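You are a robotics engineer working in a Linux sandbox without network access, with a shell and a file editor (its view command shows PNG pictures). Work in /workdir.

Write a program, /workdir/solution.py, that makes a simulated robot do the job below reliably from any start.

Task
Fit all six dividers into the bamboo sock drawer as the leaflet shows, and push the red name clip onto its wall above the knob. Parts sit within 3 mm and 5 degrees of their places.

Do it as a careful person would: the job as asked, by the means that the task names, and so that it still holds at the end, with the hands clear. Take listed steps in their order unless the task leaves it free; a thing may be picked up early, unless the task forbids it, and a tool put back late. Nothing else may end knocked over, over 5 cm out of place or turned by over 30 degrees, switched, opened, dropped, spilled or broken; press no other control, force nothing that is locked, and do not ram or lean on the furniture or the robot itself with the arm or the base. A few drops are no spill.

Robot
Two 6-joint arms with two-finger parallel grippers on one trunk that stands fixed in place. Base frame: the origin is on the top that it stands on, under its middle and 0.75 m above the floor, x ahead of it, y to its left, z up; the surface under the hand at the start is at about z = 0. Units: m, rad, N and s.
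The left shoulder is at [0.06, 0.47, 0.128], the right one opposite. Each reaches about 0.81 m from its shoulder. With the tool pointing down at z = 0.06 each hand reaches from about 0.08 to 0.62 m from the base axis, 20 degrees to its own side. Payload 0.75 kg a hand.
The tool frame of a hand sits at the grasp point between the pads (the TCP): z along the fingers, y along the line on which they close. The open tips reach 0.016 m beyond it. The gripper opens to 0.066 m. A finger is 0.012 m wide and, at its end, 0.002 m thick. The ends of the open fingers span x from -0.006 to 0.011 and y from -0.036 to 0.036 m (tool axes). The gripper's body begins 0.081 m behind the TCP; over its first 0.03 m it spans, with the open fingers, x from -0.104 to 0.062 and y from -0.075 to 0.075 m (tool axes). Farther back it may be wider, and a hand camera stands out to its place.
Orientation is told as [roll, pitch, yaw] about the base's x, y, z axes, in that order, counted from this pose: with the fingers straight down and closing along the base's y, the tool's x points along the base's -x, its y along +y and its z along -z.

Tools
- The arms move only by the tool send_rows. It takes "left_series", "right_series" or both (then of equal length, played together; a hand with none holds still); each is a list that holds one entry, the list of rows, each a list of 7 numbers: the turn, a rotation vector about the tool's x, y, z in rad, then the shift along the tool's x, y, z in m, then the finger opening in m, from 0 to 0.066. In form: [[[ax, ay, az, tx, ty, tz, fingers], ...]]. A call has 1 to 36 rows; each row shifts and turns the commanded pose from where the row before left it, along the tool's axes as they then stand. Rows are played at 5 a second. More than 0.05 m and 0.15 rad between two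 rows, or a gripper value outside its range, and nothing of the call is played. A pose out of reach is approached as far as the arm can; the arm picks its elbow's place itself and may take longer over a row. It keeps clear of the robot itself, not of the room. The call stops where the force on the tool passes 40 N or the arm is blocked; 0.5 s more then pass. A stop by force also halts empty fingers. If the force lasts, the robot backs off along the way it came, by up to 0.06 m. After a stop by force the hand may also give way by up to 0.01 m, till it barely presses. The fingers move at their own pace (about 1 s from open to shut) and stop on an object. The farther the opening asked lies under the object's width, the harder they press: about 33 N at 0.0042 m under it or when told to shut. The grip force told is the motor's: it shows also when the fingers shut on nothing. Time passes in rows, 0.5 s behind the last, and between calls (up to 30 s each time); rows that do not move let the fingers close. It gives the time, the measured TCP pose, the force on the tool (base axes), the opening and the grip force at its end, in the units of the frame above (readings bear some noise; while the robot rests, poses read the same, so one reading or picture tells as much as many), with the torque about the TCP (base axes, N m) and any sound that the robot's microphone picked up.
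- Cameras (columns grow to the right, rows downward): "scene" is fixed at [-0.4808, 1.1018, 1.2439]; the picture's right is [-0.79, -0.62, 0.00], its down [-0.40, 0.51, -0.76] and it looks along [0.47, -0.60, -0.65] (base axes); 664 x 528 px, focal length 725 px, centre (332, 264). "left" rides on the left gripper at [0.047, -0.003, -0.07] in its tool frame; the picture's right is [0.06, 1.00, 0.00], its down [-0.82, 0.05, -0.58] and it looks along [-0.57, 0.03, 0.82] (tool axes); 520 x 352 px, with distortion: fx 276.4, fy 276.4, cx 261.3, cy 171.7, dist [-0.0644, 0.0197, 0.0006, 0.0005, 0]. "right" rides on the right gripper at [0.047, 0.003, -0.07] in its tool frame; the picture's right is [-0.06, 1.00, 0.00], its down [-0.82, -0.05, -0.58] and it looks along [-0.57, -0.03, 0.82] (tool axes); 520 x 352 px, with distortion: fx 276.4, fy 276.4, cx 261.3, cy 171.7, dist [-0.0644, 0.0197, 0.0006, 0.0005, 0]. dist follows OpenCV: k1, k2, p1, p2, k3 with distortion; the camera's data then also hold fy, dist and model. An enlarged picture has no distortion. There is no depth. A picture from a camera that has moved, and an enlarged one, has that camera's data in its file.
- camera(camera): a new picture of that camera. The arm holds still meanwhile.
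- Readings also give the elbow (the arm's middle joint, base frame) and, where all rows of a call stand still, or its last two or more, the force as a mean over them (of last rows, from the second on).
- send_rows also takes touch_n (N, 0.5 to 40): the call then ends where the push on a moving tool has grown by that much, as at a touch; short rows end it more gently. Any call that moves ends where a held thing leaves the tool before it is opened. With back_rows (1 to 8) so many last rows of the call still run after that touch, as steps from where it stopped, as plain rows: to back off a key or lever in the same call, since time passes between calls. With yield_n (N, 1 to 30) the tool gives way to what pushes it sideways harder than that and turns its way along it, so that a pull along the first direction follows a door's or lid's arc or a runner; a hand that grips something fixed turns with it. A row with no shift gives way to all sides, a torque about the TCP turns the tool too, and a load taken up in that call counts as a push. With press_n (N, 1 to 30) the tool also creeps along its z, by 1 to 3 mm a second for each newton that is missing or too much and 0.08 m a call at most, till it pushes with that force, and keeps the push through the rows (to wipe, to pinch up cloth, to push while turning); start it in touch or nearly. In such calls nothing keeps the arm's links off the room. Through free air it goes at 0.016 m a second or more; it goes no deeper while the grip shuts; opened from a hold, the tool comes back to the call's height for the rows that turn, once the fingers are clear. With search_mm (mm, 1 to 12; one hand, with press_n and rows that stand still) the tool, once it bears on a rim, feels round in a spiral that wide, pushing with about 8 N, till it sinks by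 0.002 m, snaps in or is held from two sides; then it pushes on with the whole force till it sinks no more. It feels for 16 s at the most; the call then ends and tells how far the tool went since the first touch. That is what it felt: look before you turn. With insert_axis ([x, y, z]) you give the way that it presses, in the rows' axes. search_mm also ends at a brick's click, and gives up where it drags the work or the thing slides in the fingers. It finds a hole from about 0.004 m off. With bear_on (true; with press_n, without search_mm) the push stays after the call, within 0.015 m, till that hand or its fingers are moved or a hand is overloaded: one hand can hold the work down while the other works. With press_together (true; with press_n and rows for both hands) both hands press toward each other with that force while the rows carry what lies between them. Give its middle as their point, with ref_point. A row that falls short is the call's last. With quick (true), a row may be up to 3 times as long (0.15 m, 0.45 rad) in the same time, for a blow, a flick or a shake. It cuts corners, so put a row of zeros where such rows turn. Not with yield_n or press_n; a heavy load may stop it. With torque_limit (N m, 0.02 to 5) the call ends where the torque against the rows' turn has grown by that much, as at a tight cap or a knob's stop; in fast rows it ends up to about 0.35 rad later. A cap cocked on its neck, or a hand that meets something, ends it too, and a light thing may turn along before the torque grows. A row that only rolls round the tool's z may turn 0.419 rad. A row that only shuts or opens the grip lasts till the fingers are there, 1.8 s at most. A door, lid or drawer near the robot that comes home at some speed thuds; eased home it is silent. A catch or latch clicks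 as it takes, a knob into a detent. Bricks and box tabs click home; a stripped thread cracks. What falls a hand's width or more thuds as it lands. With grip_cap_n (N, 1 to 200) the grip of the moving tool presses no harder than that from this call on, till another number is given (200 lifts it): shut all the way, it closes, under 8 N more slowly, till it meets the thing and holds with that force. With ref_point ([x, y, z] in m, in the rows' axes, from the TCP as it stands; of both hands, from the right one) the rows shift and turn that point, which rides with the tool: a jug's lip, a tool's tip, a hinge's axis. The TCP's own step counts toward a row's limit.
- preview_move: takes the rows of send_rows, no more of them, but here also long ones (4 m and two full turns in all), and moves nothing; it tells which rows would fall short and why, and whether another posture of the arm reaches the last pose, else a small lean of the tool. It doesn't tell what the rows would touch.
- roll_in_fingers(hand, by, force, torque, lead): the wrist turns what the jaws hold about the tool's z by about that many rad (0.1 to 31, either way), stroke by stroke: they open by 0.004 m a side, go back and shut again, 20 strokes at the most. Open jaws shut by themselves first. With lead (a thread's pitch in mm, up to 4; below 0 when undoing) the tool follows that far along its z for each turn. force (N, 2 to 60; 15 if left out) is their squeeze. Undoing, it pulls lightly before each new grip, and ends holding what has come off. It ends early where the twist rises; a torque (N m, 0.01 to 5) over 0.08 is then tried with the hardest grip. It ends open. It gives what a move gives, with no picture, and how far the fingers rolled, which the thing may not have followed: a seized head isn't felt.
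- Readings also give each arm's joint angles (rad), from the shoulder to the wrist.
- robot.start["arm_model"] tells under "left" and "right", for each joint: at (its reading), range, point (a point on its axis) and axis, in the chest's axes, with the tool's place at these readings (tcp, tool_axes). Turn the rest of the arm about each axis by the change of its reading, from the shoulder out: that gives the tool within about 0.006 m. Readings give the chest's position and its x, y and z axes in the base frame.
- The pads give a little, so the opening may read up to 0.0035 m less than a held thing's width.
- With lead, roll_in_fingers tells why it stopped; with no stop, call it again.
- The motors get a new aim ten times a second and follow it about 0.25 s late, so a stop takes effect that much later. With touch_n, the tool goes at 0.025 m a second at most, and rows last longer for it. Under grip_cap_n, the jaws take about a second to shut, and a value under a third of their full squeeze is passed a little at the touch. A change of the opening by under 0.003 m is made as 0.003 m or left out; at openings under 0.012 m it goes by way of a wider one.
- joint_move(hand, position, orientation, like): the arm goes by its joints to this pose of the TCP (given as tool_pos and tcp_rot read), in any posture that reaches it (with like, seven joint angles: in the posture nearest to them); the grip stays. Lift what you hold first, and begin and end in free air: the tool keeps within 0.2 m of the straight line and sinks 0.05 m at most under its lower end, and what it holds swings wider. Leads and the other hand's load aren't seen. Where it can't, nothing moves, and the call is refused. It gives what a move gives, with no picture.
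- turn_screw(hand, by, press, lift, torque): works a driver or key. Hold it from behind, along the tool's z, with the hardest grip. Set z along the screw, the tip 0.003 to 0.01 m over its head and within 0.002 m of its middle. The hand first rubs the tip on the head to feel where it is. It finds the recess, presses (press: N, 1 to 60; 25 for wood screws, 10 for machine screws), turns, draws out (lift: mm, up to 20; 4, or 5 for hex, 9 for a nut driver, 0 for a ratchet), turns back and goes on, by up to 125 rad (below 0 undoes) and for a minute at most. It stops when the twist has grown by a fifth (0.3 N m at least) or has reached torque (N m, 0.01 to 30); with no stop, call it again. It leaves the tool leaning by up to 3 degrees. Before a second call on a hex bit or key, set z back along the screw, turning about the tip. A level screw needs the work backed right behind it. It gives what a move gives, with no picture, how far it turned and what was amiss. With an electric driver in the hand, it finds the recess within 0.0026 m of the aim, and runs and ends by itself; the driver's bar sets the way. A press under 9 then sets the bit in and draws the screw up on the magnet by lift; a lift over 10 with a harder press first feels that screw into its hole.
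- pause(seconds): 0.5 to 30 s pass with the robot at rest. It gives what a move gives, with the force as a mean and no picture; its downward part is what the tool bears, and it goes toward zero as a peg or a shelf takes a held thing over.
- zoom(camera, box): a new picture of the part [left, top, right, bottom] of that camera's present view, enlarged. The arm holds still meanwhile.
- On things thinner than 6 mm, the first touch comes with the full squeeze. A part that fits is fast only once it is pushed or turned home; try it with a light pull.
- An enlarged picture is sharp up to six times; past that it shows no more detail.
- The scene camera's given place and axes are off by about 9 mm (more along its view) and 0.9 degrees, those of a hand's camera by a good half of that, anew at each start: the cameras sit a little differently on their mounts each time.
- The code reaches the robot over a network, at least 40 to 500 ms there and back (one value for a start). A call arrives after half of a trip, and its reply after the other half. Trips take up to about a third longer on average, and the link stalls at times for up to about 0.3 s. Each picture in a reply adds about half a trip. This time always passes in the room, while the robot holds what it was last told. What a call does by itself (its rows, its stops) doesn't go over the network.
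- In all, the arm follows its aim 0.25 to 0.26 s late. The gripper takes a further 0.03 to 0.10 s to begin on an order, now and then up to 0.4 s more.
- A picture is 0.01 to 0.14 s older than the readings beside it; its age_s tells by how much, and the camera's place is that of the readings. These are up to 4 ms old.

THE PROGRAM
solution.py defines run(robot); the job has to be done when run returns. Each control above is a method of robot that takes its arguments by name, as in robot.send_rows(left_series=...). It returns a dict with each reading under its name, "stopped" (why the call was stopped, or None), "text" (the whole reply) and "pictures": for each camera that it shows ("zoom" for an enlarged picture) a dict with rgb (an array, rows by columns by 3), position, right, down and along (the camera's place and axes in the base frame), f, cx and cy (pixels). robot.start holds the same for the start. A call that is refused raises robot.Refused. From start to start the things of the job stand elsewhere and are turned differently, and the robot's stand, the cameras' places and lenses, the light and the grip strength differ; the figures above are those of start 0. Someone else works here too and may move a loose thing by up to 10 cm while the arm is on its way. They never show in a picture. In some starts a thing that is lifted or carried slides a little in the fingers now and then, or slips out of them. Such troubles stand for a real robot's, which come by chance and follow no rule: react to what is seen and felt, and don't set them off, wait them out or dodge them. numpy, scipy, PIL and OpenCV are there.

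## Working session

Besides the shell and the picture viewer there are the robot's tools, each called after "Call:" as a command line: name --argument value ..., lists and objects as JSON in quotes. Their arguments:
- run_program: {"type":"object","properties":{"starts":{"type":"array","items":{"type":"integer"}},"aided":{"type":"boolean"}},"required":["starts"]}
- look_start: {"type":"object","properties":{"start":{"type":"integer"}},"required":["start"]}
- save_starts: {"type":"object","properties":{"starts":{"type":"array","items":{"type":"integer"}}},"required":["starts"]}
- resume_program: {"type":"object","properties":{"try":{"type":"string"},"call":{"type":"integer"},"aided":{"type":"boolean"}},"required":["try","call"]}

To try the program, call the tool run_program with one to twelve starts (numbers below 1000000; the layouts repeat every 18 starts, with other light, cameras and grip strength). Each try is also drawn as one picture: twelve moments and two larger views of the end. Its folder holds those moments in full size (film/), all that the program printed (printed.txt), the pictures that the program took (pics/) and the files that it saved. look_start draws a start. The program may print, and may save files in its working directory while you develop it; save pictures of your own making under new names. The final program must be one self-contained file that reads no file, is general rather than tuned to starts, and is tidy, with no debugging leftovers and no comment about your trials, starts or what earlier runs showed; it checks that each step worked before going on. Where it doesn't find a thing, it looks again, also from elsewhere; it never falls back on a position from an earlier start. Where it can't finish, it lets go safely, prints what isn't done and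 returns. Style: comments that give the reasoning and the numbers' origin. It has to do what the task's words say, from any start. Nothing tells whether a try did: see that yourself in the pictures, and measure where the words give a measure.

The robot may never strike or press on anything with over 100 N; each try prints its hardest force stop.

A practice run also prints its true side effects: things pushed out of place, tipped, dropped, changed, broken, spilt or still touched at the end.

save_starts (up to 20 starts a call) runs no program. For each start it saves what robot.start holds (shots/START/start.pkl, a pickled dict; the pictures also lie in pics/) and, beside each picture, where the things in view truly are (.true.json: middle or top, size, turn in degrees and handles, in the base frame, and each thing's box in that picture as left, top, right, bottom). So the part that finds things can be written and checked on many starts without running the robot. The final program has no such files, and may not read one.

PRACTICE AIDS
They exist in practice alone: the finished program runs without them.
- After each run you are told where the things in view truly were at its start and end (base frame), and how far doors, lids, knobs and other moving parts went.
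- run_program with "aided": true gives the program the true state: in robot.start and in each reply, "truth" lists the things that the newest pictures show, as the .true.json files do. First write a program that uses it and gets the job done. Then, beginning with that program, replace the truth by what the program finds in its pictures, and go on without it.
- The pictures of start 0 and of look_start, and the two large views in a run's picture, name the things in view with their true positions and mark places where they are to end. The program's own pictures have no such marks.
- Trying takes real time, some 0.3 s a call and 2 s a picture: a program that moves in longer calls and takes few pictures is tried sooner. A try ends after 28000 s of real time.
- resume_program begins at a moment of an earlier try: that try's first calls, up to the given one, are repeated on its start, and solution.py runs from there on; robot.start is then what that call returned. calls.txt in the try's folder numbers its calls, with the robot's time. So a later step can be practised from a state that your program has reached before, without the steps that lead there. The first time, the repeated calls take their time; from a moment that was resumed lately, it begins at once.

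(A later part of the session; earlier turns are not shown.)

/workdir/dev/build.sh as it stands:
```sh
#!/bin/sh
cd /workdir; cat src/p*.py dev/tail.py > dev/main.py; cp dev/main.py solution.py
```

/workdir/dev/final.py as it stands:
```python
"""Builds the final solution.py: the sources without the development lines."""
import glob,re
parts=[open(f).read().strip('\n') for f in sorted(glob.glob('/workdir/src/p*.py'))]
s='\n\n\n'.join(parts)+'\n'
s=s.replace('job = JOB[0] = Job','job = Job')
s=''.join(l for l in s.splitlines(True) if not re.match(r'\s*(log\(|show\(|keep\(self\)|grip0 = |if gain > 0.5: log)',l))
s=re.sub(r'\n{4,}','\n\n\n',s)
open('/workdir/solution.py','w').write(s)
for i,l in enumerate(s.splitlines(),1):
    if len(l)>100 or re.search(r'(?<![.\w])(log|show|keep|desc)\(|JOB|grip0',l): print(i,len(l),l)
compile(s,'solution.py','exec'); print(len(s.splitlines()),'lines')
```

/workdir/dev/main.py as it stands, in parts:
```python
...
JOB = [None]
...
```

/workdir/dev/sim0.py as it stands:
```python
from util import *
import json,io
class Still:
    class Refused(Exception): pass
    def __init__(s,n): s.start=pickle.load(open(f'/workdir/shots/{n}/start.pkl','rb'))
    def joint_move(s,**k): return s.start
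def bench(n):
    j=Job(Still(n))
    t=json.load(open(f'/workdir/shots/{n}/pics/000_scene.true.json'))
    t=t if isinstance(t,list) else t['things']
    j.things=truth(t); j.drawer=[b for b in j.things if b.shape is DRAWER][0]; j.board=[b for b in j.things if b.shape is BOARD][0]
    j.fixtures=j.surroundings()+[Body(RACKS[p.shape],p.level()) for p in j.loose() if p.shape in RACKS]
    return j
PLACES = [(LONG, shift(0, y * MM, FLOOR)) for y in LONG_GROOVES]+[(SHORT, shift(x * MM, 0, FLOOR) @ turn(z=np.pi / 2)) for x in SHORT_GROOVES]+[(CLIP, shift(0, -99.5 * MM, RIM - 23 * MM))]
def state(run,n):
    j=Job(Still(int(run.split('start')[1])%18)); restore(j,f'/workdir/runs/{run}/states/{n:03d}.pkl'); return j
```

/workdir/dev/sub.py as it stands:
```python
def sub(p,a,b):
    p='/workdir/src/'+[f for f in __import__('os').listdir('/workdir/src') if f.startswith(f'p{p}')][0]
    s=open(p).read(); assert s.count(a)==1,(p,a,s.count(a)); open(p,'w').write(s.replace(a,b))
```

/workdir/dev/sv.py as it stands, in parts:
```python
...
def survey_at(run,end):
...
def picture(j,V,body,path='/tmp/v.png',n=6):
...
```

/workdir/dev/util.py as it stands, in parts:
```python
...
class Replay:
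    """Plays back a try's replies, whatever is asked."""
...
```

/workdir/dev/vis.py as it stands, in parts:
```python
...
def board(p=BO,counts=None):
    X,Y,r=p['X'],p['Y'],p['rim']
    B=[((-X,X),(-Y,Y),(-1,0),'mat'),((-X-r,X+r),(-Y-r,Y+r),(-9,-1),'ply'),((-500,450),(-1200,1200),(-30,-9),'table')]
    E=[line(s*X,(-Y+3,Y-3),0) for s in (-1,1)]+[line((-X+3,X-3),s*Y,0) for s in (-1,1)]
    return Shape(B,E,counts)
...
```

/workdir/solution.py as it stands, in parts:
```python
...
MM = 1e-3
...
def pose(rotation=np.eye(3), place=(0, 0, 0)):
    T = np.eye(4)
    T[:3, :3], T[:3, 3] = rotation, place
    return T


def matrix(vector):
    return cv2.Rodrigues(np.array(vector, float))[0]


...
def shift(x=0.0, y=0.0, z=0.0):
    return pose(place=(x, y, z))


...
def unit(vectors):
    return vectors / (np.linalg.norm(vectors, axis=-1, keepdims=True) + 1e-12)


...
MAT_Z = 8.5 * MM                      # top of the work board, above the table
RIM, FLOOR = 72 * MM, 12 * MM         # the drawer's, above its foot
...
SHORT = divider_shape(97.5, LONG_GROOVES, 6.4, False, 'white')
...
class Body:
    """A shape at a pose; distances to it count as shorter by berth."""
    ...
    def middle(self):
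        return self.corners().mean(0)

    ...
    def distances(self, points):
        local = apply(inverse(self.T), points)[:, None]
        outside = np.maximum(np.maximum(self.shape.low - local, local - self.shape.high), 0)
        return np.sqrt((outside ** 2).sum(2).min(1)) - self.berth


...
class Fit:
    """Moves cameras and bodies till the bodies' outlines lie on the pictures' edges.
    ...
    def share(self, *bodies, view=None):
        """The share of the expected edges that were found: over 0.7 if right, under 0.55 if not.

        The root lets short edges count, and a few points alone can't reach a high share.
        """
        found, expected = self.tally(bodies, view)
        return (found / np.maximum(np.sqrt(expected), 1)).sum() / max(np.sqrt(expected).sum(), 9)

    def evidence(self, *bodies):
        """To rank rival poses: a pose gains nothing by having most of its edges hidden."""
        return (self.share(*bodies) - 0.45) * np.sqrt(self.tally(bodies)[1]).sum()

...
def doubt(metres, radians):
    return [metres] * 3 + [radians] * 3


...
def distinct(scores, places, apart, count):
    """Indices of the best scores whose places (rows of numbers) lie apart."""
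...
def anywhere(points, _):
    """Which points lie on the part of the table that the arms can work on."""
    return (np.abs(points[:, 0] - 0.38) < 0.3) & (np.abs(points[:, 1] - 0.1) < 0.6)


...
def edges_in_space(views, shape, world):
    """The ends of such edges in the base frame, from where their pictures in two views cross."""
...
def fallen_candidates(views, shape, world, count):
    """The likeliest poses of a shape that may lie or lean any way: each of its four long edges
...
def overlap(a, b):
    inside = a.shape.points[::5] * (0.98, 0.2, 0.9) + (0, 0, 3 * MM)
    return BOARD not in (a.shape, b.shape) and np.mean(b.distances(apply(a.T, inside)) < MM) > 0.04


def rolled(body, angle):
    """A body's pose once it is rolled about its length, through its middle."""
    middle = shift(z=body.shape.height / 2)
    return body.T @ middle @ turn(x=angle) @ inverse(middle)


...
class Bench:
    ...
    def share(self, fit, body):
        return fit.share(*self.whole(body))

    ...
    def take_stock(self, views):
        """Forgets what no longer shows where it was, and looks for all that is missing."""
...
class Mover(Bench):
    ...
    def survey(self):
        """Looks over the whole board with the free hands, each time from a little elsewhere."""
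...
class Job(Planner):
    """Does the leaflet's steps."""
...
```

View /tmp/v.png

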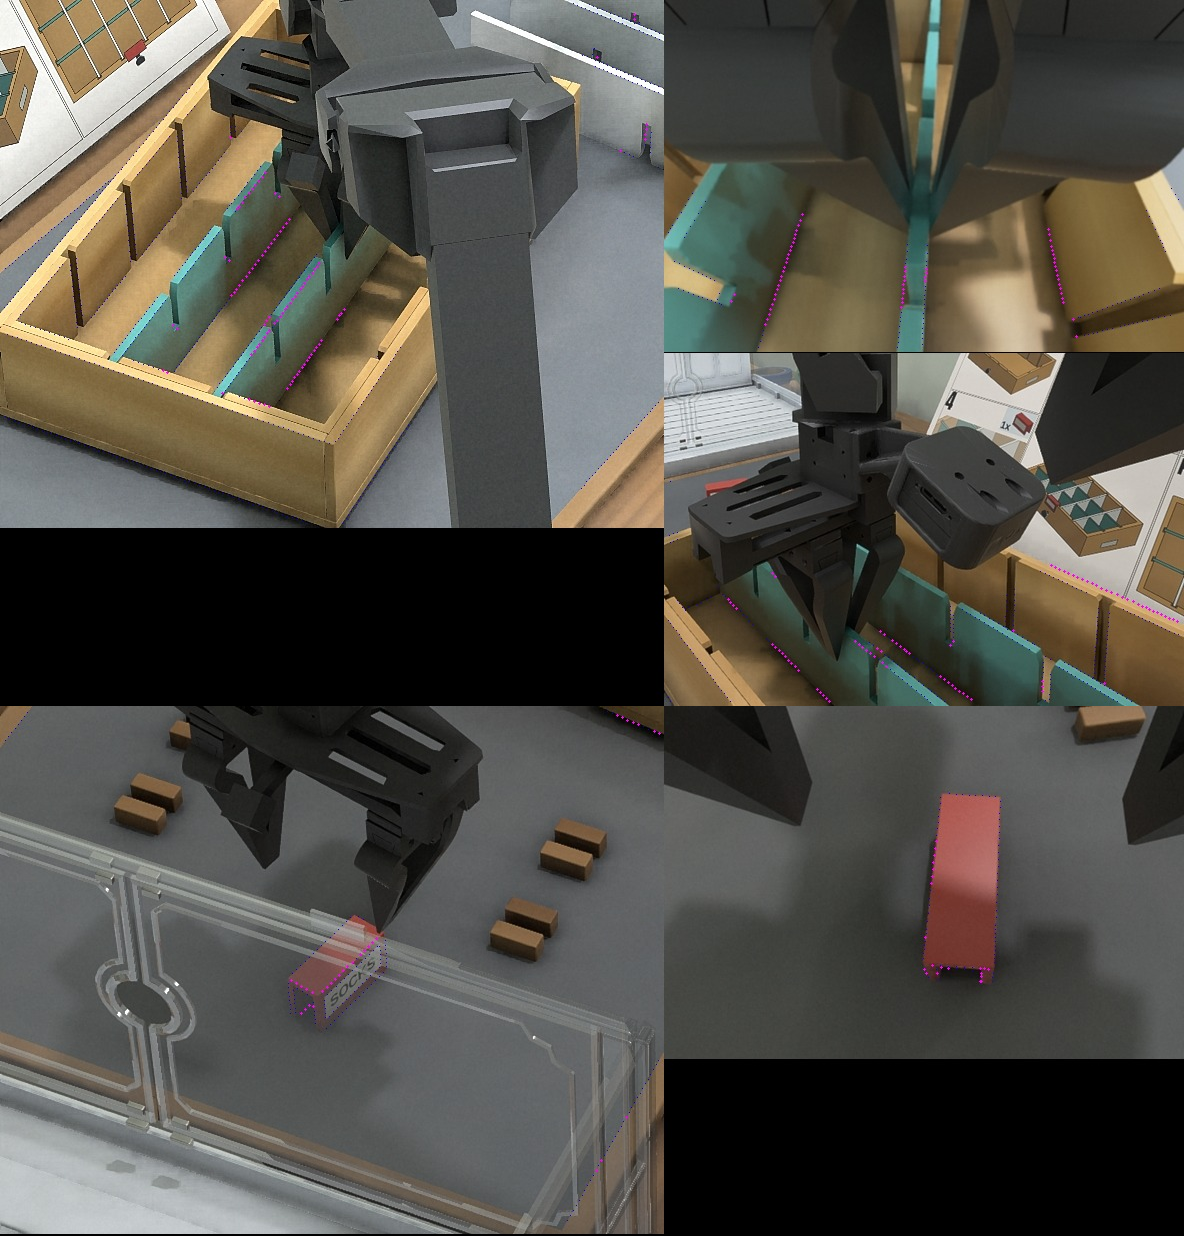

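```bash
cd /workdir/dev && python3 - <<'E'
from sub import sub
sub(5,"""        rests on, or the other way up.\"\"\"
""","""        rests on, or the other way up. Down in the drawer, too little shows to tell the last.\"\"\"
""")
sub(5,"""        return list(best @ body.T) + ([] if body is self.drawer else [rolled(body, np.pi)])
""","""        sunk = body.T[2, 2] > 0.99 and FLOOR / 2 < body.T[2, 3] - MAT_Z < RIM
        return list(best @ body.T) + ([] if sunk or body is self.drawer else [rolled(body, np.pi)])
""")
E
./build.sh; cp ../final_v17.py ../solution.py; cat > t43.py <<'E'
from sv import *
R=matrix(np.radians([0.6,141.7,110.5])); true=Body(SHORT,pose(R,np.array([324.2,-83.8,18.2])*MM)@shift(z=-.029))
for end in (198,471):
    j,V=survey_at('025_start72',end); main.log=lambda *a:None
    add=j.add_parts; j.add_parts=lambda *a:None; j.take_stock(V)
    b=Body(SHORT,true.T); f=Fit(V,[b],j.things+[b],[(b,None,b.T,doubt(.01,.2))],(5,3,2,2),cameras=False); print(end,'true',f.share(),f.evidence(),b.middle()/MM,[overlap(b,o) for o in j.things].count(True))
    for e in edges_in_space(V,SHORT,j.things): print('  edge',(e.ravel()/MM).round().astype(int),'d',(b.distances(e)/MM).round())
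    for T in fallen_candidates(V,SHORT,j.things,6): print('  cand',Body(SHORT,T).middle()/MM)
    if end==198: picture(j,V,b)
E
time python3 t43.py
```

```text
198 true 0.9514607196329393 17.514771085991875 [324.   -83.88  18.33] 0
  edge [607  87  32 624 171  58] d [234. 307.]
  edge [611 105  36 624 170  57] d [250. 307.]
  edge [428 561  24 622 557  25] d [617. 645.]
  edge [614 126  45 625 172  57] d [266. 308.]
  edge [594 229   4 594 108   1] d [333. 238.]
  edge [475 559  26 648 560  24] d [617. 656.]
  edge [440 561  24 560 559  25] d [617. 630.]
  edge [594 125  -1 594 282   1] d [250. 380.]
  edge [617 134  46 608  89  32] d [274. 237.]
  edge [484 589  18 626 586  19] d [648. 673.]
  cand [622.  210.8   8.7]
  cand [621.39 142.28  10.55]
  cand [613.42 142.05  23.34]
  cand [621.99 207.03   8.66]
  cand [621.39 142.28  10.55]
  cand [613.42 145.79  23.41]
471 true 0.9738884647275937 16.87769208629379 [324.1  -83.8   18.18] 0
  edge [607  88  32 623 171  59] d [235. 307.]
  edge [594 269   4 593 148   4] d [368. 266.]
  edge [607  88  32 619 151  52] d [235. 288.]
  edge [592  -8   0 593 100   2] d [178. 231.]
  edge [612 120  44 620 170  62] d [260. 304.]
  edge [590 -18   5 589 186  11] d [172. 294.]
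  edge [253 576  16 411 573  17] d [630. 629.]
  edge [453 579  17 267 583  16] d [636. 637.]
  edge [438 560  26 522 559  27] d [616. 623.]
  edge [600 164  -3 600  30  -4] d [284. 198.]
  cand [618.38  79.77  11.32]
  cand [621.32 212.2   12.29]
  cand [613.49 227.13  25.11]
  cand [618.38  79.77  11.32]
  cand [613.46 223.41  25.1 ]
  cand [621.32 212.2   12.29]
real	1m21.717s
user	1m18.925s
sys	0m0.857s
```

View /tmp/v.png

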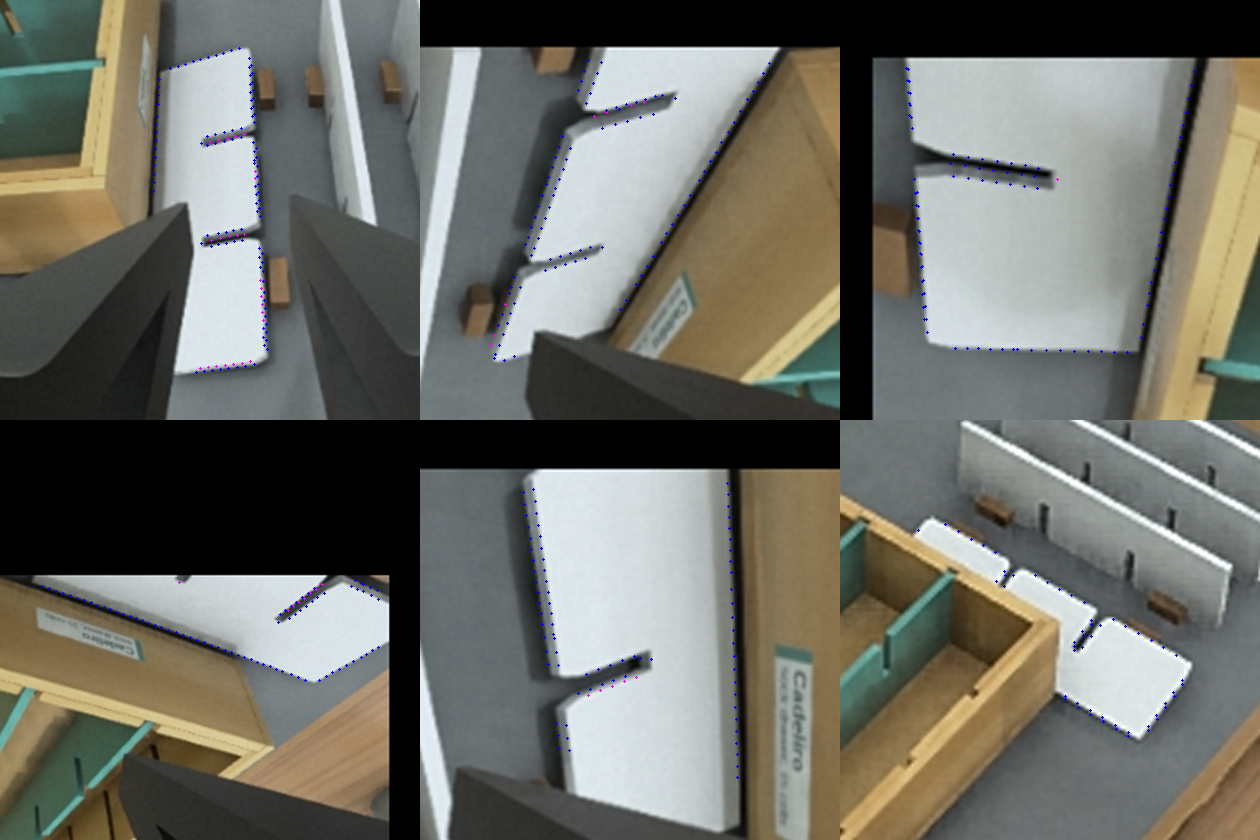

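```bash
cd /workdir/dev && python3 - <<'E'
from sub import sub
sub(3,"def edges_in_space(views, shape, world):","def edges_in_space(views, shape, world, where):")
sub(3,"< 0.105).all(1) & anywhere(edges.mean(1), 0)","< 0.105).all(1) & where(edges.mean(1), 0)")
sub(3,"def fallen_candidates(views, shape, world, count):","def fallen_candidates(views, shape, world, where, count):")
sub(3,"in edges_in_space(views, shape, world):","in edges_in_space(views, shape, world, where):")
sub(3,'''def near(T, reach):''','''def short_of_clutter(board):
    """Leaves out what lies past the mat's far and left sides, where the leaflet and the clear box
    have many edges like a white divider's."""
    limits = board.T[:2, 3] + (0.185, 0.425)
    return lambda points, _: anywhere(points, 0) & (points[:, :2] < limits).all(1)


def near(T, reach):''')
sub(5,"fallen_candidates(views, shape, self.things, 6)","fallen_candidates(views, shape, self.things, short_of_clutter(self.board), 6)")
E
./build.sh; cp ../final_v17.py ../solution.py; sed -i 's/edges_in_space(V,SHORT,j.things)/edges_in_space(V,SHORT,j.things,short_of_clutter(j.board))/; s/j.things,6)/j.things,short_of_clutter(j.board),6)/; s/if end==198: picture(j,V,b)/r=j.search(SHORT,V); print(r[1],r[0].middle()\/MM)/' t43.py; time python3 t43.py
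```

```text
198 true 0.9514607196329393 17.514771085991875 [324.   -83.88  18.33] 0
  edge [ 431 -201   46  252 -199   46] d [91. 90.]
  edge [ 237 -197   70  422 -200   71] d [96. 98.]
  edge [422 -59  15 294 -57  13] d [1. 0.]
  edge [ 254 -197   70  395 -198   70] d [96. 96.]
  edge [366 -54  31 418 -54  30] d [17. 16.]
  edge [ 426 -199   71  269 -197   70] d [97. 96.]
  edge [ 447 -201   43  266 -199   46] d [94. 90.]
  edge [422 -58  12 355 -54  10] d [0. 2.]
  edge [423 -56  11 312 -55  11] d [1. 1.]
  edge [ 433 -202   46  304 -200   46] d [92. 90.]
  cand [ 328.12 -200.32   40.78]
  cand [ 332.22 -200.88   41.27]
  cand [361.25 -86.31   7.62]
  cand [323.41 -86.    19.03]
  cand [ 328.04 -209.16   42.97]
  cand [ 328.04 -209.16   42.97]
0.9514579224014406 [324.01 -83.88  18.33]
471 true 0.9738884647275937 16.87769208629379 [324.1  -83.8   18.18] 0
  edge [329 281   6 448 280   6] d [336. 337.]
  edge [378 281   4 457 280   6] d [336. 338.]
  edge [337 282   5 516 282   4] d [338. 351.]
  edge [324 284  12 455 285  18] d [339. 342.]
  edge [423 -57  11 294 -55  11] d [2. 1.]
  edge [456 280   5 403 281   5] d [338. 336.]
  edge [371 282   5 444 281   5] d [338. 338.]
  edge [331 284  12 502 283  13] d [339. 349.]
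  edge [422 -57  12 336 -56  13] d [0. 0.]
  edge [596  -6  -3 507  23  73] d [183. 130.]
  cand [401.05 311.85   5.69]
  cand [325.17 -83.02  19.4 ]
  cand [385.58 312.69   8.21]
  cand [416.99 311.81   5.76]
  cand [390.01 -84.85  18.73]
  cand [328.84 -84.12  14.51]
0.9750784969061764 [324.1  -83.8   18.18]
real	2m34.525s
user	2m33.215s
sys	0m0.792s
```

```bash
cd /workdir/dev && python3 - <<'E'
from sub import sub
sub(3,"""    places = np.c_[edges.mean(1), length / 4]
    return edges[distinct((support - 1.3) * np.sqrt(length), places, 8 * MM, 10)]
""","""    scores, chosen = (support - 1.3) * np.sqrt(length), []
    while len(chosen) < 10 and scores.max(initial=0) > 0:  # the best piece of each line
        a, b = edges[scores.argmax()]
        chosen.append((a, b))
        scores[np.linalg.norm(np.cross(edges - a, unit(b - a)), axis=2).max(1) < 3.5 * MM] = 0
    return chosen
""")
E
./build.sh; cp ../final_v17.py ../solution.py; ls -d ../runs/01[789]* ../runs/020*; cat > t44.py <<'E'
from sv import *
main.log=lambda *a:a[0]=='add' and (a[2]<.68 or np.abs(a[4][:2]).max()>8) and print('  ',*a,flush=True)
main.show=lambda *a:None
for arg in sys.argv[1:]:
    t=time.time(); print(arg)
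    if ':' in arg:
        run,end=arg.split(':'); j,V=survey_at(run,int(end)); j.take_stock(V)
    else:
        j=main.JOB[0]=Job(Replay(arg)); j.survey()
    print('  ',len(j.things),round(time.time()-t),'s')
E
python3 t44.py 025_start72:198 025_start72:471 023_start61:108 023_start63:149 023_start65:107 > /tmp/a.txt 2>&1 &
python3 t44.py 024_start5 $(cd ../runs; ls -d 01[789]*15 020*15 2>/dev/null | tail -1) > /tmp/b.txt 2>&1; wait; cut -c1-120 /tmp/a.txt /tmp/b.txt
```

```text
../runs/017_start15
../runs/018_start5
../runs/019_start15
../runs/020_start5
025_start72:198
   add short divider 0.9514649519613397 [324.01 -83.88  18.33] [  0.36 141.46 110.94]
   9 57 s
025_start72:471
   add short divider 0.9750784969061764 [324.1  -83.8   18.18] [  0.44 141.51 110.55]
   9 66 s
023_start61:108
   add name clip 0.9022422794516054 [237.51 248.32  17.77] [-70.39 -68.89  68.09]
   9 24 s
023_start63:149
   add name clip 0.931544569699875 [316.74 352.76  18.03] [ 83.64 -42.09 -41.59]
   9 42 s
023_start65:107
   add name clip 0.8595372336919987 [244.69  29.56  18.44] [ -42.66 -100.79  100.18]
   9 19 s
024_start5
   add long divider 0.0 None None
   add long divider 0.8101101245417129 [480.33 172.71  53.88] [-65.91  66.53 -52.81]
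   9 104 s
019_start15
   add long divider 0.0 None None
   add long divider 0.8010693966680893 [390.07 348.1   21.55] [  -0.39 -126.66  127.36]
   9 68 s
```

```bash
cd /workdir && python3 dev/final.py && cp solution.py final_v19.py && cp -r src src_v19
```

```text
1959 lines
```

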